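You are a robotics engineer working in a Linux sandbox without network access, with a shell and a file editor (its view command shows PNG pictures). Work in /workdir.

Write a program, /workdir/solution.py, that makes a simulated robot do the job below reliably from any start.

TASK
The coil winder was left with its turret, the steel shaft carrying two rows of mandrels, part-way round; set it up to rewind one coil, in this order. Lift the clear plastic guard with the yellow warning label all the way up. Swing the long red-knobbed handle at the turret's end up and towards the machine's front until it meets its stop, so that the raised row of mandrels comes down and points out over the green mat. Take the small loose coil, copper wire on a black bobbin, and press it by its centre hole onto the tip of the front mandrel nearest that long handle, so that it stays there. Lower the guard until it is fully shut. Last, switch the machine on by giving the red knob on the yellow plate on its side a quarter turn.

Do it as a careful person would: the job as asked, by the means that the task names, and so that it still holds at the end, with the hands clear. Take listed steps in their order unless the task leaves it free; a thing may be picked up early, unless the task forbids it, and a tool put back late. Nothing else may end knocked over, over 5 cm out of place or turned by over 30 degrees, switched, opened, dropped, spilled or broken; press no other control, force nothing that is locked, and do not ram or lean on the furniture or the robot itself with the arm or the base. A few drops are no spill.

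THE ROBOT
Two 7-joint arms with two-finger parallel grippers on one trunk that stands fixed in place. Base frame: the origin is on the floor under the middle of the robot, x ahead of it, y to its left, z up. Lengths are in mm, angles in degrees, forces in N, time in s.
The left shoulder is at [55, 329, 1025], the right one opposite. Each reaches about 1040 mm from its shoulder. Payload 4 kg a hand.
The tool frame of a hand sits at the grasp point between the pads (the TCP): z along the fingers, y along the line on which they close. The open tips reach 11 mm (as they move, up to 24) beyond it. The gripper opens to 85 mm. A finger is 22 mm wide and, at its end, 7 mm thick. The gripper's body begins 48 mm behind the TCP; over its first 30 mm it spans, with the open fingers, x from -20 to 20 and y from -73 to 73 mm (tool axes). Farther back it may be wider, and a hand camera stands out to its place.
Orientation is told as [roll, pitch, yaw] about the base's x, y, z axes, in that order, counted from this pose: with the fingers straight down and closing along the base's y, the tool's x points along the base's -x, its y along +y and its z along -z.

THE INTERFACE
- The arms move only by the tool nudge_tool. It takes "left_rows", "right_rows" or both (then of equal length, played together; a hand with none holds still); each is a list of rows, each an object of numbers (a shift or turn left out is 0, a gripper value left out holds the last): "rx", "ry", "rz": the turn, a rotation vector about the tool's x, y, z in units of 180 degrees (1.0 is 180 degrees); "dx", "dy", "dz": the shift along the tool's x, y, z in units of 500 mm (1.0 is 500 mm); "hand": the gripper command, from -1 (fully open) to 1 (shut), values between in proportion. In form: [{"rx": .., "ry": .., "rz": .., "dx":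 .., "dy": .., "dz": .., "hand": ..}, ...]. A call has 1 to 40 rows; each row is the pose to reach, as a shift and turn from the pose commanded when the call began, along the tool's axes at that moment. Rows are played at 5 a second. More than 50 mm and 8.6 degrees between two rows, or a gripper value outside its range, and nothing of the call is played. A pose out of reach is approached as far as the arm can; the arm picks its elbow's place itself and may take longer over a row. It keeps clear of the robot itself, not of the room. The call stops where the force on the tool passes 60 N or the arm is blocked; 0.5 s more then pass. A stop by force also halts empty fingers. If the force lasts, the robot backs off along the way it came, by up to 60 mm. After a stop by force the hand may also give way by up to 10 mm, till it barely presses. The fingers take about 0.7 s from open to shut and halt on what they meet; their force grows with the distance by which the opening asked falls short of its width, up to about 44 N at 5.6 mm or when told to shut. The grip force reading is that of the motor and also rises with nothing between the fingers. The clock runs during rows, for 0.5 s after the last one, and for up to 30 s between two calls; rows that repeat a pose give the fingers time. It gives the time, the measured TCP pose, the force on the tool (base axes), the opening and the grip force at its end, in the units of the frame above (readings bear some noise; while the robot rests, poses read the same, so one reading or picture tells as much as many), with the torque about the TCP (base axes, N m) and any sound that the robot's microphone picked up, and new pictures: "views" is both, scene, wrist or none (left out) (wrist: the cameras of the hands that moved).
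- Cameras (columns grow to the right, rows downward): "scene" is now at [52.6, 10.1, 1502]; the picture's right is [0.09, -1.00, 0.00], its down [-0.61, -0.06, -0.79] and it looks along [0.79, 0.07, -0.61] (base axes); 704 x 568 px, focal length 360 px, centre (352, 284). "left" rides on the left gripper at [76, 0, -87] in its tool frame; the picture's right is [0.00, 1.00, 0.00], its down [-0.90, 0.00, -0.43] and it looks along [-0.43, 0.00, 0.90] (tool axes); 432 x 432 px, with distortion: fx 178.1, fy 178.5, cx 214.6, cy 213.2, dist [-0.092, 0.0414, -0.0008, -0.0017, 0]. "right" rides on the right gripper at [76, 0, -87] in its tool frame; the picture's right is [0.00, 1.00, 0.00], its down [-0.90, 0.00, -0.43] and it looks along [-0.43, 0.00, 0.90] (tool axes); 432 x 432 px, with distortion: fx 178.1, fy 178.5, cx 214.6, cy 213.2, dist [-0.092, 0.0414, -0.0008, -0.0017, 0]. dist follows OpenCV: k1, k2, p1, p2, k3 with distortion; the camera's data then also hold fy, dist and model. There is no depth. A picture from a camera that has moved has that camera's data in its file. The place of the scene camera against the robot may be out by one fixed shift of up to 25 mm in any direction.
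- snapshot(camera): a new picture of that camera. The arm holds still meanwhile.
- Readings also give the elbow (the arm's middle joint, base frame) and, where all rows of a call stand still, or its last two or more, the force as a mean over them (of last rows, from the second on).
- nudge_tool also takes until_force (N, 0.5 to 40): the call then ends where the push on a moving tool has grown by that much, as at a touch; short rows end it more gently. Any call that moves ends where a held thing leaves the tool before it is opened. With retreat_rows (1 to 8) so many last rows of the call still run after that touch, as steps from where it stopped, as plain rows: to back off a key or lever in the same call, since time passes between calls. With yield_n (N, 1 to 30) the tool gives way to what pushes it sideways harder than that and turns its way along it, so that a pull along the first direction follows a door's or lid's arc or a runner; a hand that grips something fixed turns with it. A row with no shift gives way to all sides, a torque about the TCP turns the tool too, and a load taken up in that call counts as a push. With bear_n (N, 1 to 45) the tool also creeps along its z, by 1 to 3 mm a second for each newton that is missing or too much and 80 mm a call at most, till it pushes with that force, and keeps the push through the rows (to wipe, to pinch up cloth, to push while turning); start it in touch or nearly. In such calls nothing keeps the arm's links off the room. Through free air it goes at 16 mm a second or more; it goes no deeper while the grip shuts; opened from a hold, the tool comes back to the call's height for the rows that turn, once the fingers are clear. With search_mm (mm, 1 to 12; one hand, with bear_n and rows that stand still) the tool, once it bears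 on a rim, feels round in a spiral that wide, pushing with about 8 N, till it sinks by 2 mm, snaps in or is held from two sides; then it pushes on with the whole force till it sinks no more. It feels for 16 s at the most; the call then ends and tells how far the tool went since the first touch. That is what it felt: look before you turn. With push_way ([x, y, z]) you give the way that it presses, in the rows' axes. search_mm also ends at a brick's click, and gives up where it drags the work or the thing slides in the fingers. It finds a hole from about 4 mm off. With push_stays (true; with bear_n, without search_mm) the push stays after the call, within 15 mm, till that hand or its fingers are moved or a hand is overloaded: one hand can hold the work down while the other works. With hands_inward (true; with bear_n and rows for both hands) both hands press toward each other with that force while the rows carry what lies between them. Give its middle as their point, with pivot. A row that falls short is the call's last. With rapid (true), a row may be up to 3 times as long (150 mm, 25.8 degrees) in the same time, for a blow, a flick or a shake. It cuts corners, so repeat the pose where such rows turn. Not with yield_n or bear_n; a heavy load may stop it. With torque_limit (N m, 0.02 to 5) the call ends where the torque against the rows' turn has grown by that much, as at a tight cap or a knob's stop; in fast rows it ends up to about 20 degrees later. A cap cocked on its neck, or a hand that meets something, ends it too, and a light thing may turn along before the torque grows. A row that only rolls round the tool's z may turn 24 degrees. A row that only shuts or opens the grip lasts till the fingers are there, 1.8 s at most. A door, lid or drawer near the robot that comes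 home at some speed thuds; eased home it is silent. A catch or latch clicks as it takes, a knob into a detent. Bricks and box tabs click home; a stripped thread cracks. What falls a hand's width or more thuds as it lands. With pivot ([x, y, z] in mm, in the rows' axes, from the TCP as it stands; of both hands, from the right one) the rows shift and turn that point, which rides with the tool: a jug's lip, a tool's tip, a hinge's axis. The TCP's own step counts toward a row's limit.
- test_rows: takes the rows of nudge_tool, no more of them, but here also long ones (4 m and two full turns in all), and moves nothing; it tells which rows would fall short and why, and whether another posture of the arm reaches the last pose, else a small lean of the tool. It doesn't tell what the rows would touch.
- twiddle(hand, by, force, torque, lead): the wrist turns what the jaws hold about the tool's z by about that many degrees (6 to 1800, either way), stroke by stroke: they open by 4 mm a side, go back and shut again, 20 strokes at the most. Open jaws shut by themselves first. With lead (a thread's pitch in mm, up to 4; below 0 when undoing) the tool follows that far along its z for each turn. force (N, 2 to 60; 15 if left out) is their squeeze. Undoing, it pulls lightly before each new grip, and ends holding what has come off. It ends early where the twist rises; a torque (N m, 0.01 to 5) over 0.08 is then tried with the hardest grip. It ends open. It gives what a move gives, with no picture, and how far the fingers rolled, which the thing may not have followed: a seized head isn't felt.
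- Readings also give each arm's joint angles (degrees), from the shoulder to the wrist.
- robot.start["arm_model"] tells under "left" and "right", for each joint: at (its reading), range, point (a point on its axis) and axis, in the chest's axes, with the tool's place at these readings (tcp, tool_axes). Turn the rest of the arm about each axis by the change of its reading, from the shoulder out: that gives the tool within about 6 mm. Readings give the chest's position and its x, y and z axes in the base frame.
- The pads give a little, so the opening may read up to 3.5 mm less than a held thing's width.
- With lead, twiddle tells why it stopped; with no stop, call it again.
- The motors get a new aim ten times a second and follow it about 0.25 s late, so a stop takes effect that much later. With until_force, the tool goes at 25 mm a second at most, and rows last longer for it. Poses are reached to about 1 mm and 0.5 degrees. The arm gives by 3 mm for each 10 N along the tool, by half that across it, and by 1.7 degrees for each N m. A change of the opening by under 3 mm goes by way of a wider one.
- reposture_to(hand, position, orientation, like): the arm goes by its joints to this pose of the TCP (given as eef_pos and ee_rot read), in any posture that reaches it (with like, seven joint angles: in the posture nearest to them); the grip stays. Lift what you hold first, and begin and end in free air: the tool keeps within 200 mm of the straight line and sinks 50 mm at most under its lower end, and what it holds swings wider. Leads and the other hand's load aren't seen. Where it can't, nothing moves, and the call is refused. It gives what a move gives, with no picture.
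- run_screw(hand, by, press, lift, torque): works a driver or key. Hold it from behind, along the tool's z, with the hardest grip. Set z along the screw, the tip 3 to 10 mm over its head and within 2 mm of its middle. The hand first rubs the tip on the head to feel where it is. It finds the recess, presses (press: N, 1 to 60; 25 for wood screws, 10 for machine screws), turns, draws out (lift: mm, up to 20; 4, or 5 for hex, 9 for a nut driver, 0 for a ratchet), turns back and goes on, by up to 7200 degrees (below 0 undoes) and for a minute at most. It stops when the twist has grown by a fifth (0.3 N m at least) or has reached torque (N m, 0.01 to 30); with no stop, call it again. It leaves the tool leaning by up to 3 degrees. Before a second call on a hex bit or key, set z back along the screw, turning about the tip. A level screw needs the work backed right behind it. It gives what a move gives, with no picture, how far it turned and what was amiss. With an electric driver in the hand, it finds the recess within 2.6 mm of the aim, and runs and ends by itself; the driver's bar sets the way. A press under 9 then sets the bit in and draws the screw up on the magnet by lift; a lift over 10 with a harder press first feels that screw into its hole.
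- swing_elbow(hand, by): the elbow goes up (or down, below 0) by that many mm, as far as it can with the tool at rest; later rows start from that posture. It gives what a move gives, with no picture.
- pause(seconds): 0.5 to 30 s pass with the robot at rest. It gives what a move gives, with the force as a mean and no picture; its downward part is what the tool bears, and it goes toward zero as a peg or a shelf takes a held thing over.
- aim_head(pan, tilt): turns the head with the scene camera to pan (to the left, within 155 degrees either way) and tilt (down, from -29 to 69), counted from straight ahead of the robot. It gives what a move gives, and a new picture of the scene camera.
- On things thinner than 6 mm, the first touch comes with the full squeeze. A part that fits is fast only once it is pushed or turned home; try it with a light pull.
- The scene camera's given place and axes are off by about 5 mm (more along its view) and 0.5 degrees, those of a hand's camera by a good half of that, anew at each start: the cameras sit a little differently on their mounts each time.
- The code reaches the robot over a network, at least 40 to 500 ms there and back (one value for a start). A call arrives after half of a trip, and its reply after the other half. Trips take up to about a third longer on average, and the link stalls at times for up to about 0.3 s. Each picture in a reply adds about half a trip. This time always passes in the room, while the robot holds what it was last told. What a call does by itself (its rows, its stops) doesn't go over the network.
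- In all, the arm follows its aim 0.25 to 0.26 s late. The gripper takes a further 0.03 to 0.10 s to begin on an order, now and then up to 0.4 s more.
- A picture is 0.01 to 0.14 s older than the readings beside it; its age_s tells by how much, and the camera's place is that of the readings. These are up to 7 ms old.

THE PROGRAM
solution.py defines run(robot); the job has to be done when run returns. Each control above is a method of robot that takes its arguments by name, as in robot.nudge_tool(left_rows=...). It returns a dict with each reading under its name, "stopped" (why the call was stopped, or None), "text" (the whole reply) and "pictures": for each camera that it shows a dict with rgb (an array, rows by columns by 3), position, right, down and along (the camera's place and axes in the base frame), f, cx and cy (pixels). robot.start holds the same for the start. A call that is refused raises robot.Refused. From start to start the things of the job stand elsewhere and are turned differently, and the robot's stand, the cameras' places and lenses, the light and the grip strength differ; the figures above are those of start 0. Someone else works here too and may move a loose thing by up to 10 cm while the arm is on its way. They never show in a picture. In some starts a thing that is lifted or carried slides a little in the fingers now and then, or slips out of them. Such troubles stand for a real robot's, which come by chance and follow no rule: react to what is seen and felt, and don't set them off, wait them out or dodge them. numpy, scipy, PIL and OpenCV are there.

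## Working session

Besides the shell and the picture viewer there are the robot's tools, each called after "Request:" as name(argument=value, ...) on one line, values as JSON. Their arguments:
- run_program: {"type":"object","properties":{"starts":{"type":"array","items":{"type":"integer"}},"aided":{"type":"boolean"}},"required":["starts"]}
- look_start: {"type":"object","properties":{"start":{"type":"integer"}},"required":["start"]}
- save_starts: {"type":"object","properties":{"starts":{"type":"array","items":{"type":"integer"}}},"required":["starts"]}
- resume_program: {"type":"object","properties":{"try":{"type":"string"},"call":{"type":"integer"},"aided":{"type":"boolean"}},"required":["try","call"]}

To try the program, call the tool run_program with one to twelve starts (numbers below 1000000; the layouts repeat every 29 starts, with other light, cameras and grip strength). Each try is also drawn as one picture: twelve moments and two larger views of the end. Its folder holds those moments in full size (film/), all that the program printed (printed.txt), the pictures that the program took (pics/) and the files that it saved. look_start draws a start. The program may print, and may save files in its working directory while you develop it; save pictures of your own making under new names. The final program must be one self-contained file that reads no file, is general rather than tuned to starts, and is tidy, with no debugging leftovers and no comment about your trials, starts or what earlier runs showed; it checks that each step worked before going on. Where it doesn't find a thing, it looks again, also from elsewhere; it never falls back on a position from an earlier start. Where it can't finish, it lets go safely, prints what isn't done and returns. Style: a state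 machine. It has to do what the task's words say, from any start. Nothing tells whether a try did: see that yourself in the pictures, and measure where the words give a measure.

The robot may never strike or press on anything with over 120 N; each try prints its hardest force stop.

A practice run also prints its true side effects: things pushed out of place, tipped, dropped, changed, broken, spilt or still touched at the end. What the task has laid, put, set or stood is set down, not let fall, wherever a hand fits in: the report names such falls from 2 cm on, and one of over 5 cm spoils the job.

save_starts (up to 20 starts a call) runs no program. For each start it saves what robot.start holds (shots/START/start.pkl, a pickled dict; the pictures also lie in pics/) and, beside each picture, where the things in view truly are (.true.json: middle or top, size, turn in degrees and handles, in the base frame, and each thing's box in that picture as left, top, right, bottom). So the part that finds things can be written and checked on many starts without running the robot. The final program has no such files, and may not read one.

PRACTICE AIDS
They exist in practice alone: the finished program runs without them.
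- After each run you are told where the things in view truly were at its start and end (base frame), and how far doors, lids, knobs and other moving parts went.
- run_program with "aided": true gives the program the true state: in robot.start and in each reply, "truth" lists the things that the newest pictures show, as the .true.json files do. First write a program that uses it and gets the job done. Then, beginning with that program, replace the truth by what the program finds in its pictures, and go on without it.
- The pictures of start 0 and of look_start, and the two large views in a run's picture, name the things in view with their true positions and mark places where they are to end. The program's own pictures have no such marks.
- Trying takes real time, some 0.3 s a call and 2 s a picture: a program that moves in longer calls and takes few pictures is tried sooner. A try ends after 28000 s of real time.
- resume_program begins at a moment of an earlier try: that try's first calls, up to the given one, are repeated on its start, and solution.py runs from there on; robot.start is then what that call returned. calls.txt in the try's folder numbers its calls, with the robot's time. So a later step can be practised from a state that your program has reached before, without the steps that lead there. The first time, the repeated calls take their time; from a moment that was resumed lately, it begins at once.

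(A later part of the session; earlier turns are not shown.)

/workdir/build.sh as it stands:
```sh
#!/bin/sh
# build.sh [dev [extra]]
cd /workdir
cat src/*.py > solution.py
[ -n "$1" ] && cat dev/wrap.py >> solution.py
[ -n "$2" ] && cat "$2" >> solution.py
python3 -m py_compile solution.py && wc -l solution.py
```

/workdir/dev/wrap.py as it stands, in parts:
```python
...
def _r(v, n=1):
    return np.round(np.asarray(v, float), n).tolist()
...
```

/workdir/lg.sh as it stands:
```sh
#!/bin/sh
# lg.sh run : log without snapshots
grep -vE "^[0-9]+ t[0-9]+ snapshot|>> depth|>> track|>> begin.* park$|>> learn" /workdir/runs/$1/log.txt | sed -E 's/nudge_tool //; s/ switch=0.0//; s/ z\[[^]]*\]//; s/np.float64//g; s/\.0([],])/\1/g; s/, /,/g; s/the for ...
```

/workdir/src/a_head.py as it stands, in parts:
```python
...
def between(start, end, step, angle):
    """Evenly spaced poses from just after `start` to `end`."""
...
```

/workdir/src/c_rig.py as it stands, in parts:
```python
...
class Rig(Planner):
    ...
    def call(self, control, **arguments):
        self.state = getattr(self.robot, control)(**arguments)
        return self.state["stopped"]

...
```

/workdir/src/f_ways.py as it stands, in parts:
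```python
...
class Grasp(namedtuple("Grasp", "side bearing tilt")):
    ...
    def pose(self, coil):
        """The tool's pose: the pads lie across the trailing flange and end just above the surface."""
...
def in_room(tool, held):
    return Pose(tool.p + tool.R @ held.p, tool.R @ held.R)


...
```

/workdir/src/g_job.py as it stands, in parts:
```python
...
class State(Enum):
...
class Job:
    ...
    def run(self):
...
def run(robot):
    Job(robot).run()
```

Request:
run_program(starts=[41,44,45,46,47,48,49,50])

```text
start 41: the program ran to its end; ended at 403 s after 147 calls; force stops 0; side effects: none; picture: runs/024_start41/film.png
truly, at the start (base frame, mm): clear winder guard middle [920.0, -91.0, 1077.0], turned to -0.0 degrees (shut 0.0, open 100.0); turret handle middle [908.0, 82.0, 972.0], turned to 80.0 degrees (shut 0.0, open 180.0); loosely wound reject coil middle [583.0, 427.0, 719.0], turned 80.0 degrees; sixth side A mandrel top [674.0, 135.0, 1083.0], turned -180.0 degrees; main switch middle [562.0, -225.0, 945.0], turned to 0.0 degrees (shut 0.0, open 90.0); sixth winding flyer middle [674.0, -94.0, 1007.0], turned to 0.0 degrees (shut 0.0, open 360.0)
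truly, at the end (base frame, mm): clear winder guard middle [920.0, -91.0, 1077.0], turned to -0.0 degrees (shut 0.0, open 100.0); turret handle middle [908.0, 83.0, 973.0], turned to 0.1 degrees (shut 0.0, open 180.0); loosely wound reject coil middle [674.0, 201.0, 937.0], turned -91.0 degrees; sixth side A mandrel top [674.0, 202.0, 941.0], turned -180.0 degrees; main switch middle [562.0, -225.0, 945.0], turned to 90.0 degrees (shut 0.0, open 90.0); open tin of degreasing paste middle [-400.0, -670.0, 876.0], turned -180.0 degrees
truly, parts that move: clear winder guard turns from 0 (shut) to 100 (open) degrees: -0 at the start, -0 to 100 on the way, -0 at the end; turret handle turns from 0 (shut) to 180 (open) degrees: 80 at the start, -0 to 80.1 on the way, 0.1 at the end; main switch turns from 0 (shut) to 90 (open) degrees: 0 at the start, 0 to 90 on the way, 90 at the end; sixth winding flyer turns from 0 (shut) to 360 (open) degrees: 0 at the start, 0 to 0 on the way, 0 at the end; fifth winding flyer turns from 0 (shut) to 360 (open) degrees: 0 at the start, 0 to 0 on the way, 0 at the end; fourth winding flyer turns from 0 (shut) to 360 (open) degrees: 0 at the start, 0 to 0 on the way, 0 at the end; third winding flyer turns from 0 (shut) to 360 (open) degrees: 0 at the start, 0 to 0 on the way, 0 at the end; second winding flyer turns from 0 (shut) to 360 (open) degrees: 0 at the start, 0 to 0 on the way, 0 at the end
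Done: the turret is at its stop, the coil on its mandrel, the guard shut and the machine on.
frame [899.27, 85.8, 0.1, 79.87] calls 147 cpu 59

start 44: the program ran to its end; ended at 399 s after 147 calls; force stops 0; side effects: none; picture: runs/024_start44/film.png
truly, at the start (base frame, mm): clear winder guard middle [970.0, -41.0, 1077.0], turned to -0.0 degrees (shut 0.0, open 100.0); turret handle middle [958.0, 132.0, 972.0], turned to 80.0 degrees (shut 0.0, open 180.0); loosely wound reject coil middle [671.0, 422.0, 719.0], turned -142.0 degrees; sixth side A mandrel top [724.0, 185.0, 1083.0], turned -180.0 degrees; main switch middle [612.0, -175.0, 945.0], turned to 0.0 degrees (shut 0.0, open 90.0)
truly, at the end (base frame, mm): clear winder guard middle [970.0, -41.0, 1077.0], turned to -0.0 degrees (shut 0.0, open 100.0); turret handle middle [958.0, 133.0, 973.0], turned to 0.0 degrees (shut 0.0, open 180.0); loosely wound reject coil middle [724.0, 251.0, 937.0], turned 91.0 degrees; sixth side A mandrel top [724.0, 252.0, 941.0], turned -180.0 degrees; main switch middle [612.0, -175.0, 945.0], turned to 90.0 degrees (shut 0.0, open 90.0); open tin of degreasing paste middle [-350.0, -620.0, 876.0], turned -180.0 degrees; oil can middle [-610.0, -580.0, 953.0], turned -160.0 degrees
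truly, parts that move: clear winder guard turns from 0 (shut) to 100 (open) degrees: -0 at the start, -0 to 100 on the way, -0 at the end; turret handle turns from 0 (shut) to 180 (open) degrees: 80 at the start, -0 to 80.1 on the way, 0 at the end; main switch turns from 0 (shut) to 90 (open) degrees: 0 at the start, 0 to 90 on the way, 90 at the end; sixth winding flyer turns from 0 (shut) to 360 (open) degrees: 0 at the start, 0 to 0 on the way, 0 at the end; fifth winding flyer turns from 0 (shut) to 360 (open) degrees: 0 at the start, 0 to 0 on the way, 0 at the end; fourth winding flyer turns from 0 (shut) to 360 (open) degrees: 0 at the start, 0 to 0 on the way, 0 at the end; third winding flyer turns from 0 (shut) to 360 (open) degrees: 0 at the start, 0 to 0 on the way, 0 at the end; second winding flyer turns from 0 (shut) to 360 (open) degrees: 0 at the start, 0 to 0 on the way, 0 at the end
Done: the turret is at its stop, the coil on its mandrel, the guard shut and the machine on.
frame [949.79, 133.7, 0.06, 79.89] calls 147 cpu 45

start 45: the program ran to its end; ended at 374 s after 139 calls; force stops 0; side effects: none; picture: runs/024_start45/film.png
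truly, at the start (base frame, mm): clear winder guard middle [970.0, -41.0, 1077.0], turned to -0.0 degrees (shut 0.0, open 100.0); turret handle middle [958.0, 132.0, 972.0], turned to 80.0 degrees (shut 0.0, open 180.0); loosely wound reject coil middle [643.0, 361.0, 719.0], turned 5.0 degrees; sixth side A mandrel top [724.0, 185.0, 1083.0], turned -180.0 degrees; main switch middle [612.0, -175.0, 945.0], turned to 0.0 degrees (shut 0.0, open 90.0)
truly, at the end (base frame, mm): clear winder guard middle [970.0, -41.0, 1077.0], turned to -0.0 degrees (shut 0.0, open 100.0); turret handle middle [958.0, 133.0, 973.0], turned to 0.0 degrees (shut 0.0, open 180.0); loosely wound reject coil middle [724.0, 251.0, 937.0], turned 0.0 degrees; sixth side A mandrel top [724.0, 252.0, 941.0], turned -180.0 degrees; main switch middle [612.0, -175.0, 945.0], turned to 90.0 degrees (shut 0.0, open 90.0); open tin of degreasing paste middle [-350.0, -620.0, 876.0], turned -180.0 degrees; oil can middle [-610.0, -580.0, 953.0], turned -160.0 degrees
truly, parts that move: clear winder guard turns from 0 (shut) to 100 (open) degrees: -0 at the start, -0 to 100 on the way, -0 at the end; turret handle turns from 0 (shut) to 180 (open) degrees: 80 at the start, -0 to 80 on the way, 0 at the end; main switch turns from 0 (shut) to 90 (open) degrees: 0 at the start, 0 to 90 on the way, 90 at the end; sixth winding flyer turns from 0 (shut) to 360 (open) degrees: 0 at the start, 0 to 0 on the way, 0 at the end; fifth winding flyer turns from 0 (shut) to 360 (open) degrees: 0 at the start, 0 to 0 on the way, 0 at the end; fourth winding flyer turns from 0 (shut) to 360 (open) degrees: 0 at the start, 0 to 0 on the way, 0 at the end; third winding flyer turns from 0 (shut) to 360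 (open) degrees: 0 at the start, 0 to 0 on the way, 0 at the end; second winding flyer turns from 0 (shut) to 360 (open) degrees: 0 at the start, 0 to 0 on the way, 0 at the end
Done: the turret is at its stop, the coil on its mandrel, the guard shut and the machine on.
frame [949.79, 135.78, 0.09, 80.1] calls 139 cpu 44

start 46: the program ran to its end; ended at 421 s after 145 calls; force stops 0; side effects: none; picture: runs/024_start46/film.png
truly, at the start (base frame, mm): clear winder guard middle [970.0, -41.0, 1077.0], turned to -0.0 degrees (shut 0.0, open 100.0); turret handle middle [958.0, 132.0, 972.0], turned to 80.0 degrees (shut 0.0, open 180.0); loosely wound reject coil middle [641.0, 429.0, 719.0], turned -61.0 degrees; sixth side A mandrel top [724.0, 185.0, 1083.0], turned -180.0 degrees; main switch middle [612.0, -175.0, 945.0], turned to 0.0 degrees (shut 0.0, open 90.0)
truly, at the end (base frame, mm): clear winder guard middle [970.0, -41.0, 1077.0], turned to -0.0 degrees (shut 0.0, open 100.0); turret handle middle [958.0, 133.0, 973.0], turned to 0.0 degrees (shut 0.0, open 180.0); loosely wound reject coil middle [724.0, 251.0, 937.0], turned 92.0 degrees; sixth side A mandrel top [724.0, 252.0, 941.0], turned -180.0 degrees; main switch middle [612.0, -175.0, 945.0], turned to 90.0 degrees (shut 0.0, open 90.0); open tin of degreasing paste middle [-350.0, -620.0, 876.0], turned -180.0 degrees; oil can middle [-610.0, -580.0, 953.0], turned -160.0 degrees
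truly, parts that move: clear winder guard turns from 0 (shut) to 100 (open) degrees: -0 at the start, -0 to 100 on the way, -0 at the end; turret handle turns from 0 (shut) to 180 (open) degrees: 80 at the start, -0 to 80 on the way, 0 at the end; main switch turns from 0 (shut) to 90 (open) degrees: 0 at the start, 0 to 90 on the way, 90 at the end; sixth winding flyer turns from 0 (shut) to 360 (open) degrees: 0 at the start, 0 to 0 on the way, 0 at the end; fifth winding flyer turns from 0 (shut) to 360 (open) degrees: 0 at the start, 0 to 0 on the way, 0 at the end; fourth winding flyer turns from 0 (shut) to 360 (open) degrees: 0 at the start, 0 to 0 on the way, 0 at the end; third winding flyer turns from 0 (shut) to 360 (open) degrees: 0 at the start, 0 to 0 on the way, 0 at the end; second winding flyer turns from 0 (shut) to 360 (open) degrees: 0 at the start, 0 to 0 on the way, 0 at the end
Done: the turret is at its stop, the coil on its mandrel, the guard shut and the machine on.
frame [949.27, 135.08, 0.16, 79.65] calls 145 cpu 65

start 47: the program ran to its end; ended at 488 s after 162 calls; force stops 0; side effects: none; picture: runs/024_start47/film.png
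truly, at the start (base frame, mm): clear winder guard middle [920.0, -41.0, 1077.0], turned to -0.0 degrees (shut 0.0, open 100.0); turret handle middle [908.0, 132.0, 972.0], turned to 80.0 degrees (shut 0.0, open 180.0); loosely wound reject coil middle [601.0, 397.0, 719.0], turned -133.0 degrees; sixth side A mandrel top [674.0, 185.0, 1083.0], turned -180.0 degrees; main switch middle [562.0, -175.0, 945.0], turned to 0.0 degrees (shut 0.0, open 90.0); sixth winding flyer middle [674.0, -44.0, 1007.0], turned to 0.0 degrees (shut 0.0, open 360.0)
truly, at the end (base frame, mm): clear winder guard middle [920.0, -41.0, 1077.0], turned to -0.0 degrees (shut 0.0, open 100.0); turret handle middle [908.0, 133.0, 973.0], turned to 0.0 degrees (shut 0.0, open 180.0); loosely wound reject coil middle [674.0, 251.0, 937.0], turned 97.0 degrees; sixth side A mandrel top [674.0, 252.0, 941.0], turned -180.0 degrees; main switch middle [562.0, -175.0, 945.0], turned to 90.0 degrees (shut 0.0, open 90.0); open tin of degreasing paste middle [-400.0, -620.0, 876.0], turned -180.0 degrees
truly, parts that move: clear winder guard turns from 0 (shut) to 100 (open) degrees: -0 at the start, -0 to 100 on the way, -0 at the end; turret handle turns from 0 (shut) to 180 (open) degrees: 80 at the start, -0 to 80.1 on the way, 0 at the end; main switch turns from 0 (shut) to 90 (open) degrees: 0 at the start, 0 to 90 on the way, 90 at the end; sixth winding flyer turns from 0 (shut) to 360 (open) degrees: 0 at the start, 0 to 0 on the way, 0 at the end; fifth winding flyer turns from 0 (shut) to 360 (open) degrees: 0 at the start, 0 to 0 on the way, 0 at the end; fourth winding flyer turns from 0 (shut) to 360 (open) degrees: 0 at the start, 0 to 0 on the way, 0 at the end; third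 winding flyer turns from 0 (shut) to 360 (open) degrees: 0 at the start, 0 to 0 on the way, 0 at the end; second winding flyer turns from 0 (shut) to 360 (open) degrees: 0 at the start, 0 to 0 on the way, 0 at the end
Done: the turret is at its stop, the coil on its mandrel, the guard shut and the machine on.
frame [899.28, 134.32, 0.11, 79.76] calls 162 cpu 73

start 48: the program ran to its end; ended at 394 s after 141 calls; force stops 0; side effects: none; picture: runs/024_start48/film.png
truly, at the start (base frame, mm): clear winder guard middle [920.0, -91.0, 1077.0], turned to -0.0 degrees (shut 0.0, open 100.0); turret handle middle [908.0, 82.0, 972.0], turned to 80.0 degrees (shut 0.0, open 180.0); loosely wound reject coil middle [624.0, 378.0, 719.0], turned -25.0 degrees; sixth side A mandrel top [674.0, 135.0, 1083.0], turned -180.0 degrees; main switch middle [562.0, -225.0, 945.0], turned to 0.0 degrees (shut 0.0, open 90.0); sixth winding flyer middle [674.0, -94.0, 1007.0], turned to 0.0 degrees (shut 0.0, open 360.0)
truly, at the end (base frame, mm): clear winder guard middle [920.0, -91.0, 1077.0], turned to -0.0 degrees (shut 0.0, open 100.0); turret handle middle [908.0, 83.0, 973.0], turned to 0.0 degrees (shut 0.0, open 180.0); loosely wound reject coil middle [674.0, 201.0, 937.0], turned 0.0 degrees; sixth side A mandrel top [674.0, 202.0, 941.0], turned -180.0 degrees; main switch middle [562.0, -225.0, 945.0], turned to 90.0 degrees (shut 0.0, open 90.0); open tin of degreasing paste middle [-400.0, -670.0, 876.0], turned -180.0 degrees
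truly, parts that move: clear winder guard turns from 0 (shut) to 100 (open) degrees: -0 at the start, -0 to 100 on the way, -0 at the end; turret handle turns from 0 (shut) to 180 (open) degrees: 80 at the start, -0 to 80 on the way, 0 at the end; main switch turns from 0 (shut) to 90 (open) degrees: 0 at the start, 0 to 90 on the way, 90 at the end; sixth winding flyer turns from 0 (shut) to 360 (open) degrees: 0 at the start, 0 to 0 on the way, 0 at the end; fifth winding flyer turns from 0 (shut) to 360 (open) degrees: 0 at the start, 0 to 0 on the way, 0 at the end; fourth winding flyer turns from 0 (shut) to 360 (open) degrees: 0 at the start, 0 to 0 on the way, 0 at the end; third winding flyer turns from 0 (shut) to 360 (open) degrees: 0 at the start, 0 to 0 on the way, 0 at the end; second winding flyer turns from 0 (shut) to 360 (open) degrees: 0 at the start, 0 to 0 on the way, 0 at the end
Done: the turret is at its stop, the coil on its mandrel, the guard shut and the machine on.
frame [899.91, 85.47, 0.2, 79.73] calls 141 cpu 38

start 49: the program ran to its end; ended at 412 s after 133 calls; force stops 0; side effects: none; picture: runs/024_start49/film.png
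truly, at the start (base frame, mm): clear winder guard middle [970.0, -41.0, 1077.0], turned to -0.0 degrees (shut 0.0, open 100.0); turret handle middle [958.0, 132.0, 972.0], turned to 80.0 degrees (shut 0.0, open 180.0); loosely wound reject coil middle [671.0, 469.0, 719.0], turned -25.0 degrees; sixth side A mandrel top [724.0, 185.0, 1083.0], turned -180.0 degrees; main switch middle [612.0, -175.0, 945.0], turned to 0.0 degrees (shut 0.0, open 90.0)
truly, at the end (base frame, mm): clear winder guard middle [970.0, -41.0, 1077.0], turned to -0.0 degrees (shut 0.0, open 100.0); turret handle middle [958.0, 133.0, 973.0], turned to 0.0 degrees (shut 0.0, open 180.0); loosely wound reject coil middle [724.0, 251.0, 937.0], turned 0.0 degrees; sixth side A mandrel top [724.0, 252.0, 941.0], turned -180.0 degrees; main switch middle [612.0, -175.0, 945.0], turned to 90.0 degrees (shut 0.0, open 90.0); open tin of degreasing paste middle [-350.0, -620.0, 876.0], turned -180.0 degrees
truly, parts that move: clear winder guard turns from 0 (shut) to 100 (open) degrees: -0 at the start, -0 to 100 on the way, -0 at the end; turret handle turns from 0 (shut) to 180 (open) degrees: 80 at the start, -0 to 80 on the way, 0 at the end; main switch turns from 0 (shut) to 90 (open) degrees: 0 at the start, 0 to 90 on the way, 90 at the end; sixth winding flyer turns from 0 (shut) to 360 (open) degrees: 0 at the start, 0 to 0 on the way, 0 at the end; fifth winding flyer turns from 0 (shut) to 360 (open) degrees: 0 at the start, 0 to 0 on the way, 0 at the end; fourth winding flyer turns from 0 (shut) to 360 (open) degrees: 0 at the start, 0 to 0 on the way, 0 at the end; third winding flyer turns from 0 (shut) to 360 (open) degrees: 0 at the start, 0 to 0 on the way, 0 at the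 end; second winding flyer turns from 0 (shut) to 360 (open) degrees: 0 at the start, 0 to 0 on the way, 0 at the end
Done: the turret is at its stop, the coil on its mandrel, the guard shut and the machine on.
frame [950.75, 133.68, 0.07, 80.08] calls 133 cpu 42

start 50: the program ran to its end; ended at 373 s after 137 calls; force stops 0; side effects: none; picture: runs/024_start50/film.png
truly, at the start (base frame, mm): clear winder guard middle [920.0, -41.0, 1077.0], turned to -0.0 degrees (shut 0.0, open 100.0); turret handle middle [908.0, 132.0, 972.0], turned to 80.0 degrees (shut 0.0, open 180.0); loosely wound reject coil middle [602.0, 549.0, 719.0], turned 70.0 degrees; sixth side A mandrel top [674.0, 185.0, 1083.0], turned -180.0 degrees; main switch middle [562.0, -175.0, 945.0], turned to 0.0 degrees (shut 0.0, open 90.0); sixth winding flyer middle [674.0, -44.0, 1007.0], turned to 0.0 degrees (shut 0.0, open 360.0)
truly, at the end (base frame, mm): clear winder guard middle [920.0, -41.0, 1077.0], turned to -0.0 degrees (shut 0.0, open 100.0); turret handle middle [908.0, 133.0, 973.0], turned to 0.0 degrees (shut 0.0, open 180.0); loosely wound reject coil middle [674.0, 251.0, 937.0], turned -89.0 degrees; sixth side A mandrel top [674.0, 252.0, 941.0], turned -180.0 degrees; main switch middle [562.0, -175.0, 945.0], turned to 90.0 degrees (shut 0.0, open 90.0); open tin of degreasing paste middle [-400.0, -620.0, 876.0], turned -180.0 degrees
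truly, parts that move: clear winder guard turns from 0 (shut) to 100 (open) degrees: -0 at the start, -0 to 100 on the way, -0 at the end; turret handle turns from 0 (shut) to 180 (open) degrees: 80 at the start, -0 to 80.5 on the way, 0 at the end; main switch turns from 0 (shut) to 90 (open) degrees: 0 at the start, 0 to 90 on the way, 90 at the end; sixth winding flyer turns from 0 (shut) to 360 (open) degrees: 0 at the start, 0 to 0 on the way, 0 at the end; fifth winding flyer turns from 0 (shut) to 360 (open) degrees: 0 at the start, 0 to 0 on the way, 0 at the end; fourth winding flyer turns from 0 (shut) to 360 (open) degrees: 0 at the start, 0 to 0 on the way, 0 at the end; third winding flyer turns from 0 (shut) to 360 (open) degrees: 0 at the start, 0 to 0 on the way, 0 at the end; second winding flyer turns from 0 (shut) to 360 (open) degrees: 0 at the start, 0 to 0 on the way, 0 at the end
Done: the turret is at its stop, the coil on its mandrel, the guard shut and the machine on.
frame [901.81, 134.17, 0.09, 80.4] calls 137 cpu 43
```

```bash
cd /workdir; grep -E "\?\?|!!|FAILED" runs/024_*/log.txt | cut -c1-200; grep -hE "travel.*cpu ([5-9]|[0-9][0-9]) " runs/024_*/log.txt; grep -E ">> begin.*(Shift|Delivery)" runs/024_*/log.txt | cut -c1-170;  ./lg.sh 024_start47 170 | sed -n '/swing_turret/,/check_coil/p'
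```

```text
runs/024_start44/log.txt:43 t125 travel right FAILED calls 0 routes 1 cpu 14 wanted 32 gap 175 ease -1686 p[-284.0, -386.0, 1249.0] q[-65.0, 55.0, -88.0, 111.0, 46.0, -22.0, 91.0]
runs/024_start45/log.txt:38 t105 travel right FAILED calls 0 routes 1 cpu 15 wanted 32 gap 178 ease -1673 p[-284.0, -391.0, 1246.0] q[-65.0, 54.0, -85.0, 111.0, 50.0, -25.0, 85.0]
runs/024_start47/log.txt:106 t307 travel right FAILED calls 0 routes 1 cpu 20 wanted 32 gap 7 ease -1198 p[-1189.0, -705.0, 1175.0] q[-26.0, -48.0, 47.0, 98.0, 65.0, 99.0, 122.0]
runs/024_start49/log.txt:33 t99 travel right FAILED calls 0 routes 1 cpu 16 wanted 32 gap 171 ease -1676 p[-284.0, -388.0, 1248.0] q[-65.0, 58.0, -90.0, 111.0, 40.0, -21.0, 98.0]
runs/024_start50/log.txt:33 t88 travel right FAILED calls 0 routes 1 cpu 14 wanted 32 gap 204 ease -1609 p[-285.0, -383.0, 1251.0] q[-72.0, 49.0, -90.0, 118.0, 47.0, -25.0, 86.0]
36 t109 travel right ok calls 5 routes 1 cpu 10 wanted 32 gap 97 ease 57 p[-1076.0, -759.0, 1174.0] q[-28.0, -32.0, 54.0, 100.0, 47.0, 76.0, 136.0]
101 t288 travel right ok calls 7 routes 1 cpu 20 wanted 32 gap 7 ease 46 p[-283.0, -379.0, 1254.0] q[-46.0, 100.0, -150.0, 116.0, -66.0, -59.0, -121.0]
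43 t125 travel right FAILED calls 0 routes 1 cpu 14 wanted 32 gap 175 ease -1686 p[-284.0, -386.0, 1249.0] q[-65.0, 55.0, -88.0, 111.0, 46.0, -22.0, 91.0]
38 t105 travel right FAILED calls 0 routes 1 cpu 15 wanted 32 gap 178 ease -1673 p[-284.0, -391.0, 1246.0] q[-65.0, 54.0, -85.0, 111.0, 50.0, -25.0, 85.0]
41 t125 travel right ok calls 4 routes 1 cpu 5 wanted 32 gap 142 ease 36 p[-1240.0, -705.0, 1175.0] q[-78.0, -15.0, 51.0, 98.0, 22.0, 62.0, 161.0]
101 t301 travel right ok calls 6 routes 1 cpu 20 wanted 32 gap 7 ease 43 p[-285.0, -380.0, 1254.0] q[-148.0, -40.0, -101.0, 110.0, 45.0, -103.0, 13.0]
119 t365 travel right ok calls 7 routes 1 cpu 14 wanted 32 gap 142 ease 57 p[-1240.0, -706.0, 1175.0] q[-32.0, -43.0, 51.0, 98.0, -120.0, -92.0, -54.0]
7 t21 travel right ok calls 4 routes 1 cpu 5 wanted 32 gap 123 ease 36 p[-1193.0, -703.0, 1176.0] q[-73.0, -17.0, 54.0, 98.0, 24.0, 63.0, 159.0]
43 t136 travel right ok calls 6 routes 1 cpu 8 wanted 32 gap 142 ease 53 p[-1187.0, -706.0, 1175.0] q[-26.0, -48.0, 47.0, 98.0, 65.0, 99.0, 122.0]
106 t307 travel right FAILED calls 0 routes 1 cpu 20 wanted 32 gap 7 ease -1198 p[-1189.0, -705.0, 1175.0] q[-26.0, -48.0, 47.0, 98.0, 65.0, 99.0, 122.0]
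113 t363 travel right ok calls 7 routes 1 cpu 9 wanted 32 gap 4 ease 47 p[-287.0, -375.0, 1254.0] q[-71.0, 50.0, -96.0, 121.0, 20.0, -24.0, 114.0]
118 t340 travel left ok calls 6 routes 1 cpu 8 wanted 16 gap 27 ease 21 p[-419.0, -308.0, 946.0] q[76.0, 66.0, -4.0, 79.0, 102.0, 86.0, -54.0]
33 t99 travel right FAILED calls 0 routes 1 cpu 16 wanted 32 gap 171 ease -1676 p[-284.0, -388.0, 1248.0] q[-65.0, 58.0, -90.0, 111.0, 40.0, -21.0, 98.0]
33 t88 travel right FAILED calls 0 routes 1 cpu 14 wanted 32 gap 204 ease -1609 p[-285.0, -383.0, 1251.0] q[-72.0, 49.0, -90.0, 118.0, 47.0, -25.0, 86.0]
runs/024_start41/log.txt:  >> begin (1.0s) Delivery #0  Delivery(grasp=Grasp(side='left', bearing=0, tilt=45), roll=array([0., 0., 1.])) merit 19.2 
runs/024_start44/log.txt:  >> begin (1.3s) Delivery #4  Delivery(grasp=Grasp(side='left', bearing=0, tilt=45), roll=array([0., 0., 1.])) merit 19.2 
runs/024_start45/log.txt:  >> begin (0.7s) Delivery #0  Delivery(grasp=Grasp(side='left', bearing=90, tilt=45), roll=array([0., 0., 1.])) merit 17.8 
runs/024_start46/log.txt:  >> begin (1.0s) Delivery #0  Delivery(grasp=Grasp(side='left', bearing=0, tilt=45), roll=array([0., 0., 1.])) merit 15.0 
runs/024_start47/log.txt:  >> begin (1.1s) Delivery #0  Delivery(grasp=Grasp(side='left', bearing=0, tilt=45), roll=array([0., 0., 1.])) merit 19.2 
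runs/024_start48/log.txt:  >> begin (0.7s) Delivery #0  Delivery(grasp=Grasp(side='left', bearing=270, tilt=45), roll=array([0., 0., 1.])) merit 19.2 
runs/024_start49/log.txt:  >> begin (0.6s) Delivery #0  Delivery(grasp=Grasp(side='left', bearing=270, tilt=45), roll=array([0., 0., 1.])) merit 19.2 
runs/024_start50/log.txt:  >> begin (0.6s) Delivery #0  Delivery(grasp=Grasp(side='left', bearing=0, tilt=45), roll=array([0., 0., 1.])) merit 19.2 
  >> swing_turret (7.0s) ======== -> FIND_COIL
  >> gauge (0.0s) coil None ['s'] each [None]
  >> coil_spots (0.1s) [[-304,260,710],[-166,214,800]]
75 t232 travel left ok calls 5 routes 1 cpu 1 wanted 32 gap 33 ease 45 p[-406,280,771] q[-60,74,-15,138,-123,68,-110]
  >> begin (0.7s) Move #1 left  merit 32.6 
  >> coil_spots (0.1s) [[-306,262,710],[-112,206,710]]
  >> fit (0.7s) [-301.2,262.9,719.5] x[0.68,0.73,0] misfit 0.16
  >> fit (0.7s) [-301.2,263,719.5] x[0.68,0.73,0] misfit 0.14
  >> find_coil (2.5s) ======== -> TAKE_COIL
77 t236 left rows2 p[-405.5,280.1,771.1] F[-0.5,-0.6,-0.2] T[0,0.01,0] w44.1 
81 t251 travel left ok calls 4 routes 1 cpu 1 wanted 32 gap 19 ease 42 p[-343,302,796] q[-40,48,-4,112,-78,43,150]
  >> begin (1.1s) Delivery #0  Delivery(grasp=Grasp(side='left',bearing=0,tilt=45),roll=array([0.,0.,1.])) merit 19.2 
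  >> fit (0.0s) [-300.4,263.2,719.5] x[0.69,0.73,0] misfit 0.06
83 t254 left rows9 p[-306.4,266.9,746.8] F[0.6,-0.2,0] T[0.01,-0.02,-0.02] w44.1 
  >> fit (0.0s) [-300.6,262.9,719.5] x[0.64,0.77,0] misfit 0.13
85 t255 left rows2 p[-305.7,267.1,746.8] F[-0.5,0.2,0.2] T[-0.01,-0.02,0] w44.1 
86 t257 left rows5 p[-304.8,267.1,735.7] F[-0.5,-0.4,0.2] T[-0.01,0.01,-0.02] w44.1 
87 t258 left rows2 p[-304.8,267.1,736] F[-0.5,-0.1,-0.6] T[-0.01,-0.02,0] w26.0 
88 t259 left rows2 p[-305.7,268.1,746.7] F[0.3,-0.7,-0.1] T[-0.03,-0.04,0.02] w26.0 
89 t261 left rows6 p[-344.9,298.4,796.9] F[0.1,0.1,-0.9] T[0.01,0.01,-0.02] w26.0 
  >> fit (0.1s) [-340,292.1,777.6] x[0.59,0.81,-0.01] misfit 0.27
  >> see_grip (0.1s) [-8.2,1.8,19.1] x[-0.05,-1,-0.04]
91 t263 left rows5 p[-343.4,297.8,848.9] F[0.1,-0.3,0.7] T[-0.02,-0.01,0.03] w26.0 
92 t268 left rows21 p[-262.5,233.5,937.8] F[0.8,0.2,-0.1] T[0.02,0.05,-0.03] w26.0 
93 t270 left rows5 p[-232.6,181.4,937] F[0.1,-0.6,0.2] T[-0.01,-0.02,0.01] w26.0 
  >> take_coil (1.3s) ======== -> PRESS_COIL
  >> fit (0.1s) [-226.3,164.6,937.8] x[-0.03,-0.01,-1] misfit 0.53
  >> see_grip (0.1s) [-7.4,0.8,16.3] x[-0.03,-1,-0.02]
95 t272 left rows5 p[-230.4,162.2,935.9] F[-0.1,0.6,-0.4] T[0.05,-0.01,0.02] w26.0 
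96 t273 left rows3 p[-231.3,162.1,935.9] F[-0.1,0.7,0] T[-0.05,0.01,0.02] w26.0 
97 t276 left rows34 p[-231.3,149.1,936.8] F[1,1.2,-0.5] T[0.02,0.04,-0.02] w26.0 {'until_force': 4} STOP force
98 t286 left rows4 p[-233.3,132.8,936.6] F[0.2,0.5,0.8] T[-0.03,0.05,0.04] w25.5 {'bear_n': 22,'search_mm': 7} STOP it sank and bears again,or is held from
99 t289 left rows33 p[-231.7,133.8,936.5] F[-4.2,3.6,1.3] T[-0.08,0.06,0.11] w26.0 {'until_force': 28} STOP force
100 t291 left rows2 p[-231.7,133.8,936.5] F[-0.2,-0.7,0.4] T[0.01,-0,0] w44.1 
101 t294 left rows11 p[-229.8,177.4,936.6] F[-0,-0.5,0.9] T[0.04,0.01,0.02] w44.1 
102 t295 left rows5 p[-262.4,215,936.1] F[-0.1,-0.9,0.4] T[-0,-0.01,0.02] w44.1 
  >> press_coil (0.1s) ======== -> CHECK_COIL
105 t307 travel left ok calls 3 routes 1 cpu 0 wanted 32 gap 328 ease 66 p[-808,614,1176] q[19,19,132,99,-29,67,-148]
  >> gauge (0.0s) coil 20.0 ['s'] each [20]
  >> check_coil (0.5s) ======== -> SHUT_GUARD
```

```bash
cd /workdir; cat > dev/x_drop.py <<'E'
def _main(job, robot):
    rig = job.rig
    rnd = np.random.default_rng(int(abs(robot.start["head pan, tilt"][0] * 1000 + robot.start["head pan, tilt"][1] * 77)) + SEED)
    plan = {"k": int(rnd.choice(KS)), "s": rnd.uniform(0.3, 1), "n": 0}
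    glide = rig.glide
    def glide2(side, poses, **k):
        if job.held is not None and k.get("step") == 16:
            plan["n"] += 1
            if plan["n"] - 1 == plan["k"]:
                mid = between(rig.pose(side), poses[-1], 2, 1); mid = mid[int(plan["s"] * (len(mid) - 1))]
                glide(side, [mid], **k)
                print("DROP at", plan, _r(in_room(rig.pose(side), job.held).p))
                rig.call("nudge_tool", **{side + "_rows": [{"hand": 0.2}] * 2})
                rig.call("nudge_tool", **{side + "_rows": [{"hand": 1.0}] * 2})
        return glide(side, poses, **k)
    rig.glide = glide2
    job.shut_guard = lambda: State.DONE
    job.run()
SEED, KS = 0, [1, 2, 3, 3, 4]
E
./build.sh dev dev/x_drop.py
```

```text
1654 solution.py
```

Request:
run_program(starts=[22,23,24,25,26,27], aided=true)

```text
start 22: the program ran to its end; ended at 258 s after 102 calls; force stops 0; side effects: none; picture: runs/025_start22/film.png
truly, at the start (base frame, mm): clear winder guard middle [920.0, -141.0, 1077.0], turned to -0.0 degrees (shut 0.0, open 100.0); turret handle middle [908.0, 32.0, 972.0], turned to 80.0 degrees (shut 0.0, open 180.0); loosely wound reject coil middle [606.0, 346.0, 719.0], turned 169.0 degrees; sixth side A mandrel top [674.0, 85.0, 1083.0], turned -180.0 degrees; main switch middle [562.0, -275.0, 945.0], turned to 0.0 degrees (shut 0.0, open 90.0); sixth winding flyer middle [674.0, -144.0, 1007.0], turned to 0.0 degrees (shut 0.0, open 360.0)
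truly, at the end (base frame, mm): clear winder guard middle [920.0, -236.0, 1247.0], turned to 100.0 degrees (shut 0.0, open 100.0); turret handle middle [908.0, 33.0, 973.0], turned to 0.0 degrees (shut 0.0, open 180.0); loosely wound reject coil middle [674.0, 151.0, 937.0], turned 180.0 degrees; sixth side A mandrel top [674.0, 152.0, 941.0], turned -180.0 degrees; main switch middle [562.0, -275.0, 945.0], turned to 0.0 degrees (shut 0.0, open 90.0)
truly, parts that move: clear winder guard turns from 0 (shut) to 100 (open) degrees: -0 at the start, -0 to 100 on the way, 100 at the end; turret handle turns from 0 (shut) to 180 (open) degrees: 80 at the start, 0 to 80.2 on the way, 0 at the end; main switch turns from 0 (shut) to 90 (open) degrees: 0 at the start, 0 to 0 on the way, 0 at the end; sixth winding flyer turns from 0 (shut) to 360 (open) degrees: 0 at the start, 0 to 0 on the way, 0 at the end; fifth winding flyer turns from 0 (shut) to 360 (open) degrees: 0 at the start, 0 to 0 on the way, 0 at the end; fourth winding flyer turns from 0 (shut) to 360 (open) degrees: 0 at the start, 0 to 0 on the way, 0 at the end; third winding flyer turns from 0 (shut) to 360 (open) degrees: 0 at the start, 0 to 0 on the way, 0 at the end; second winding flyer turns from 0 (shut) to 360 (open) degrees: 0 at the start, 0 to 0 on the way, 0 at the end
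DROP at {'k': 3, 's': 0.9603787320336687, 'n': 4} [-261.1, 218.2, 932.6]
Done: the turret is at its stop, the coil on its mandrel, the guard shut and the machine on.
frame [900.08, 35.33, 0.14, 79.75] calls 102 cpu 19

start 23: the program ran to its end; ended at 402 s after 155 calls; force stops 0; side effects: none; picture: runs/025_start23/film.png
truly, at the start (base frame, mm): clear winder guard middle [970.0, -91.0, 1077.0], turned to -0.0 degrees (shut 0.0, open 100.0); turret handle middle [958.0, 82.0, 972.0], turned to 80.0 degrees (shut 0.0, open 180.0); loosely wound reject coil middle [640.0, 497.0, 719.0], turned 139.0 degrees; sixth side A mandrel top [724.0, 135.0, 1083.0], turned -180.0 degrees; main switch middle [612.0, -225.0, 945.0], turned to 0.0 degrees (shut 0.0, open 90.0); sixth winding flyer middle [724.0, -94.0, 1007.0], turned to 0.0 degrees (shut 0.0, open 360.0)
truly, at the end (base frame, mm): clear winder guard middle [970.0, -186.0, 1247.0], turned to 100.0 degrees (shut 0.0, open 100.0); turret handle middle [958.0, 83.0, 973.0], turned to 0.0 degrees (shut 0.0, open 180.0); loosely wound reject coil middle [414.0, 480.0, 241.0], turned 46.0 degrees; sixth side A mandrel top [724.0, 202.0, 941.0], turned -180.0 degrees; main switch middle [612.0, -225.0, 945.0], turned to 0.0 degrees (shut 0.0, open 90.0); open tin of degreasing paste middle [-350.0, -670.0, 876.0], turned -180.0 degrees
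truly, parts that move: clear winder guard turns from 0 (shut) to 100 (open) degrees: -0 at the start, -0 to 100 on the way, 100 at the end; turret handle turns from 0 (shut) to 180 (open) degrees: 80 at the start, 0 to 80.4 on the way, 0 at the end; main switch turns from 0 (shut) to 90 (open) degrees: 0 at the start, 0 to 0 on the way, 0 at the end; sixth winding flyer turns from 0 (shut) to 360 (open) degrees: 0 at the start, 0 to 0 on the way, 0 at the end; fifth winding flyer turns from 0 (shut) to 360 (open) degrees: 0 at the start, 0 to 0 on the way, 0 at the end; fourth winding flyer turns from 0 (shut) to 360 (open) degrees: 0 at the start, 0 to 0 on the way, 0 at the end; third winding flyer turns from 0 (shut) to 360 (open) degrees: 0 at the start, 0 to 0 on the way, 0 at the end; second winding flyer turns from 0 (shut) to 360 (open) degrees: 0 at the start, 0 to 0 on the way, 0 at the end
DROP at {'k': 3, 's': 0.5696335738872219, 'n': 4} [-296.6, 311.6, 893.0]
Trouble with taking the coil: the coil slipped out of the fingers
Trouble with finding the coil: the coil is not to be seen
Trouble with finding the coil: the coil is not to be seen
Trouble with finding the coil: the coil is not to be seen
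Trouble with finding the coil: the coil is not to be seen
Not done: finding the coil; taking the coil; pressing the coil onto the mandrel; making sure that the coil is home; shutting the guard; switching the machine on; checking the result.
frame [949.89, 84.69, 0.11, 79.83] calls 155 cpu 30

start 24: the program ran to its end; ended at 733 s after 234 calls; force stops 0; side effects: none; picture: runs/025_start24/film.png
truly, at the start (base frame, mm): clear winder guard middle [920.0, -41.0, 1077.0], turned to -0.0 degrees (shut 0.0, open 100.0); turret handle middle [908.0, 132.0, 972.0], turned to 80.0 degrees (shut 0.0, open 180.0); loosely wound reject coil middle [604.0, 392.0, 719.0], turned 0.0 degrees; sixth side A mandrel top [674.0, 185.0, 1083.0], turned -180.0 degrees; main switch middle [562.0, -175.0, 945.0], turned to 0.0 degrees (shut 0.0, open 90.0); sixth winding flyer middle [674.0, -44.0, 1007.0], turned to 0.0 degrees (shut 0.0, open 360.0)
truly, at the end (base frame, mm): clear winder guard middle [920.0, -136.0, 1247.0], turned to 100.0 degrees (shut 0.0, open 100.0); turret handle middle [908.0, 133.0, 973.0], turned to 0.1 degrees (shut 0.0, open 180.0); loosely wound reject coil middle [690.0, 403.0, 723.0], turned 154.0 degrees; sixth side A mandrel top [674.0, 252.0, 941.0], turned -180.0 degrees; main switch middle [562.0, -175.0, 945.0], turned to 0.0 degrees (shut 0.0, open 90.0); open tin of degreasing paste middle [-400.0, -620.0, 876.0], turned -180.0 degrees
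truly, parts that move: clear winder guard turns from 0 (shut) to 100 (open) degrees: -0 at the start, -0 to 100 on the way, 100 at the end; turret handle turns from 0 (shut) to 180 (open) degrees: 80 at the start, -0 to 80 on the way, 0.1 at the end; main switch turns from 0 (shut) to 90 (open) degrees: 0 at the start, 0 to 0 on the way, 0 at the end; sixth winding flyer turns from 0 (shut) to 360 (open) degrees: 0 at the start, 0 to 0 on the way, 0 at the end; fifth winding flyer turns from 0 (shut) to 360 (open) degrees: 0 at the start, 0 to 0 on the way, 0 at the end; fourth winding flyer turns from 0 (shut) to 360 (open) degrees: 0 at the start, 0 to 0 on the way, 0 at the end; third winding flyer turns from 0 (shut) to 360 (open) degrees: 0 at the start, 0 to 0 on the way, 0 at the end; second winding flyer turns from 0 (shut) to 360 (open) degrees: 0 at the start, 0 to 0 on the way, 0 at the end
DROP at {'k': 2, 's': 0.8215836031679367, 'n': 3} [-298.6, 308.9, 825.5]
Trouble with taking the coil: the coil slipped out of the fingers
Trouble with taking the coil: the coil is no longer where it was
Trouble with taking the coil: the coil is no longer where it was
Trouble with taking the coil: the coil is no longer where it was
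Trouble with taking the coil: the coil is no longer where it was
Trouble with taking the coil: the coil is no longer where it was
Trouble with taking the coil: the coil is no longer where it was
Trouble with taking the coil: the coil is no longer where it was
Trouble with taking the coil: the coil is no longer where it was
Trouble with taking the coil: the coil is no longer where it was
Not done: taking the coil; pressing the coil onto the mandrel; making sure that the coil is home; shutting the guard; switching the machine on; checking the result.
frame [900.59, 135.2, 0.14, 79.79] calls 234 cpu 127

start 25: the program ran to its end; ended at 539 s after 207 calls; force stops 0; side effects: none; picture: runs/025_start25/film.png
truly, at the start (base frame, mm): clear winder guard middle [920.0, -41.0, 1077.0], turned to -0.0 degrees (shut 0.0, open 100.0); turret handle middle [908.0, 132.0, 972.0], turned to 80.0 degrees (shut 0.0, open 180.0); loosely wound reject coil middle [615.0, 383.0, 719.0], turned -163.0 degrees; sixth side A mandrel top [674.0, 185.0, 1083.0], turned -180.0 degrees; main switch middle [562.0, -175.0, 945.0], turned to 0.0 degrees (shut 0.0, open 90.0); sixth winding flyer middle [674.0, -44.0, 1007.0], turned to 0.0 degrees (shut 0.0, open 360.0)
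truly, at the end (base frame, mm): clear winder guard middle [920.0, -136.0, 1247.0], turned to 99.9 degrees (shut 0.0, open 100.0); turret handle middle [908.0, 133.0, 973.0], turned to 0.0 degrees (shut 0.0, open 180.0); loosely wound reject coil middle [610.0, 361.0, 719.0], turned 148.0 degrees; sixth side A mandrel top [674.0, 252.0, 941.0], turned -180.0 degrees; main switch middle [562.0, -175.0, 945.0], turned to 0.0 degrees (shut 0.0, open 90.0); coil winder plug middle [530.0, -757.0, 950.0], turned -180.0 degrees
truly, parts that move: clear winder guard turns from 0 (shut) to 100 (open) degrees: -0 at the start, -0 to 100 on the way, 99.9 at the end; turret handle turns from 0 (shut) to 180 (open) degrees: 80 at the start, 0 to 80.1 on the way, 0 at the end; main switch turns from 0 (shut) to 90 (open) degrees: 0 at the start, 0 to 0 on the way, 0 at the end; sixth winding flyer turns from 0 (shut) to 360 (open) degrees: 0 at the start, 0 to 0 on the way, 0 at the end; fifth winding flyer turns from 0 (shut) to 360 (open) degrees: 0 at the start, 0 to 0 on the way, 0 at the end; fourth winding flyer turns from 0 (shut) to 360 (open) degrees: 0 at the start, 0 to 0 on the way, 0 at the end; third winding flyer turns from 0 (shut) to 360 (open) degrees: 0 at the start, 0 to 0 on the way, 0 at the end; second winding flyer turns from 0 (shut) to 360 (open) degrees: 0 at the start, 0 to 0 on the way, 0 at the end
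DROP at {'k': 2, 's': 0.42908689687678864, 'n': 3} [-299.4, 295.8, 806.2]
Trouble with taking the coil: the coil slipped out of the fingers
Trouble with taking the coil: the coil is no longer where it was
Trouble with taking the coil: the coil is no longer where it was
Trouble with taking the coil: the coil is no longer where it was
Trouble with taking the coil: the coil is no longer where it was
Trouble with taking the coil: the coil is no longer where it was
Trouble with taking the coil: the coil is no longer where it was
Trouble with taking the coil: the coil is no longer where it was
Trouble with taking the coil: the coil is no longer where it was
Trouble with taking the coil: the coil is no longer where it was
Not done: taking the coil; pressing the coil onto the mandrel; making sure that the coil is home; shutting the guard; switching the machine on; checking the result.
frame [900.7, 135.25, 0.12, 80.03] calls 207 cpu 66

start 26: the program ran to its end; ended at 319 s after 119 calls; force stops 0; side effects: none; picture: runs/025_start26/film.png
truly, at the start (base frame, mm): clear winder guard middle [920.0, -41.0, 1077.0], turned to -0.0 degrees (shut 0.0, open 100.0); turret handle middle [908.0, 132.0, 972.0], turned to 80.0 degrees (shut 0.0, open 180.0); loosely wound reject coil middle [588.0, 444.0, 719.0], turned 19.0 degrees; sixth side A mandrel top [674.0, 185.0, 1083.0], turned -180.0 degrees; main switch middle [562.0, -175.0, 945.0], turned to 0.0 degrees (shut 0.0, open 90.0); sixth winding flyer middle [674.0, -44.0, 1007.0], turned to 0.0 degrees (shut 0.0, open 360.0)
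truly, at the end (base frame, mm): clear winder guard middle [920.0, -136.0, 1247.0], turned to 100.0 degrees (shut 0.0, open 100.0); turret handle middle [908.0, 133.0, 973.0], turned to 0.0 degrees (shut 0.0, open 180.0); loosely wound reject coil middle [674.0, 251.0, 937.0], turned 0.0 degrees; sixth side A mandrel top [674.0, 252.0, 941.0], turned -180.0 degrees; main switch middle [562.0, -175.0, 945.0], turned to 0.0 degrees (shut 0.0, open 90.0); open tin of degreasing paste middle [-400.0, -620.0, 876.0], turned -180.0 degrees
truly, parts that move: clear winder guard turns from 0 (shut) to 100 (open) degrees: -0 at the start, -0 to 100 on the way, 100 at the end; turret handle turns from 0 (shut) to 180 (open) degrees: 80 at the start, -0 to 80.1 on the way, 0 at the end; main switch turns from 0 (shut) to 90 (open) degrees: 0 at the start, 0 to 0 on the way, 0 at the end; sixth winding flyer turns from 0 (shut) to 360 (open) degrees: 0 at the start, 0 to 0 on the way, 0 at the end; fifth winding flyer turns from 0 (shut) to 360 (open) degrees: 0 at the start, 0 to 0 on the way, 0 at the end; fourth winding flyer turns from 0 (shut) to 360 (open) degrees: 0 at the start, 0 to 0 on the way, 0 at the end; third winding flyer turns from 0 (shut) to 360 (open) degrees: 0 at the start, 0 to 0 on the way, 0 at the end; second winding flyer turns from 0 (shut) to 360 (open) degrees: 0 at the start, 0 to 0 on the way, 0 at the end
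DROP at {'k': 1, 's': 0.32754822924079774, 'n': 2} [-327.7, 303.9, 746.6]
Trouble with taking the coil: the coil slipped out of the fingers
Done: the turret is at its stop, the coil on its mandrel, the guard shut and the machine on.
frame [900.44, 133.64, 0.08, 79.8] calls 119 cpu 38

start 27: the program ran to its end; ended at 539 s after 214 calls; force stops 0; side effects: none; picture: runs/025_start27/film.png
truly, at the start (base frame, mm): clear winder guard middle [970.0, -141.0, 1077.0], turned to -0.0 degrees (shut 0.0, open 100.0); turret handle middle [958.0, 32.0, 972.0], turned to 80.0 degrees (shut 0.0, open 180.0); loosely wound reject coil middle [638.0, 227.0, 719.0], turned 103.0 degrees; sixth side A mandrel top [724.0, 85.0, 1083.0], turned -180.0 degrees; main switch middle [612.0, -275.0, 945.0], turned to 0.0 degrees (shut 0.0, open 90.0); sixth winding flyer middle [724.0, -144.0, 1007.0], turned to 0.0 degrees (shut 0.0, open 360.0)
truly, at the end (base frame, mm): clear winder guard middle [970.0, -236.0, 1247.0], turned to 100.0 degrees (shut 0.0, open 100.0); turret handle middle [958.0, 33.0, 973.0], turned to 0.0 degrees (shut 0.0, open 180.0); loosely wound reject coil middle [629.0, 378.0, 722.0], turned 34.0 degrees; sixth side A mandrel top [724.0, 152.0, 941.0], turned -180.0 degrees; main switch middle [612.0, -275.0, 945.0], turned to 0.0 degrees (shut 0.0, open 90.0)
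truly, parts that move: clear winder guard turns from 0 (shut) to 100 (open) degrees: -0 at the start, -0 to 100 on the way, 100 at the end; turret handle turns from 0 (shut) to 180 (open) degrees: 80 at the start, -0 to 80 on the way, 0 at the end; main switch turns from 0 (shut) to 90 (open) degrees: 0 at the start, 0 to 0 on the way, 0 at the end; sixth winding flyer turns from 0 (shut) to 360 (open) degrees: 0 at the start, 0 to 0 on the way, 0 at the end; fifth winding flyer turns from 0 (shut) to 360 (open) degrees: 0 at the start, 0 to 0 on the way, 0 at the end; fourth winding flyer turns from 0 (shut) to 360 (open) degrees: 0 at the start, 0 to 0 on the way, 0 at the end; third winding flyer turns from 0 (shut) to 360 (open) degrees: 0 at the start, 0 to 0 on the way, 0 at the end; second winding flyer turns from 0 (shut) to 360 (open) degrees: 0 at the start, 0 to 0 on the way, 0 at the end
DROP at {'k': 3, 's': 0.637824719622731, 'n': 4} [-293.4, 198.3, 895.3]
Trouble with taking the coil: the coil slipped out of the fingers
Trouble with taking the coil: the coil is no longer where it was
Trouble with taking the coil: the coil is no longer where it was
Trouble with taking the coil: the coil is no longer where it was
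Trouble with taking the coil: the coil is no longer where it was
Trouble with taking the coil: the coil is no longer where it was
Trouble with taking the coil: the coil is no longer where it was
Trouble with taking the coil: the coil is no longer where it was
Trouble with taking the coil: the coil is no longer where it was
Trouble with taking the coil: the coil is no longer where it was
Not done: taking the coil; pressing the coil onto the mandrel; making sure that the coil is home; shutting the guard; switching the machine on; checking the result.
frame [949.72, 35.6, 0.13, 80.01] calls 214 cpu 59
```

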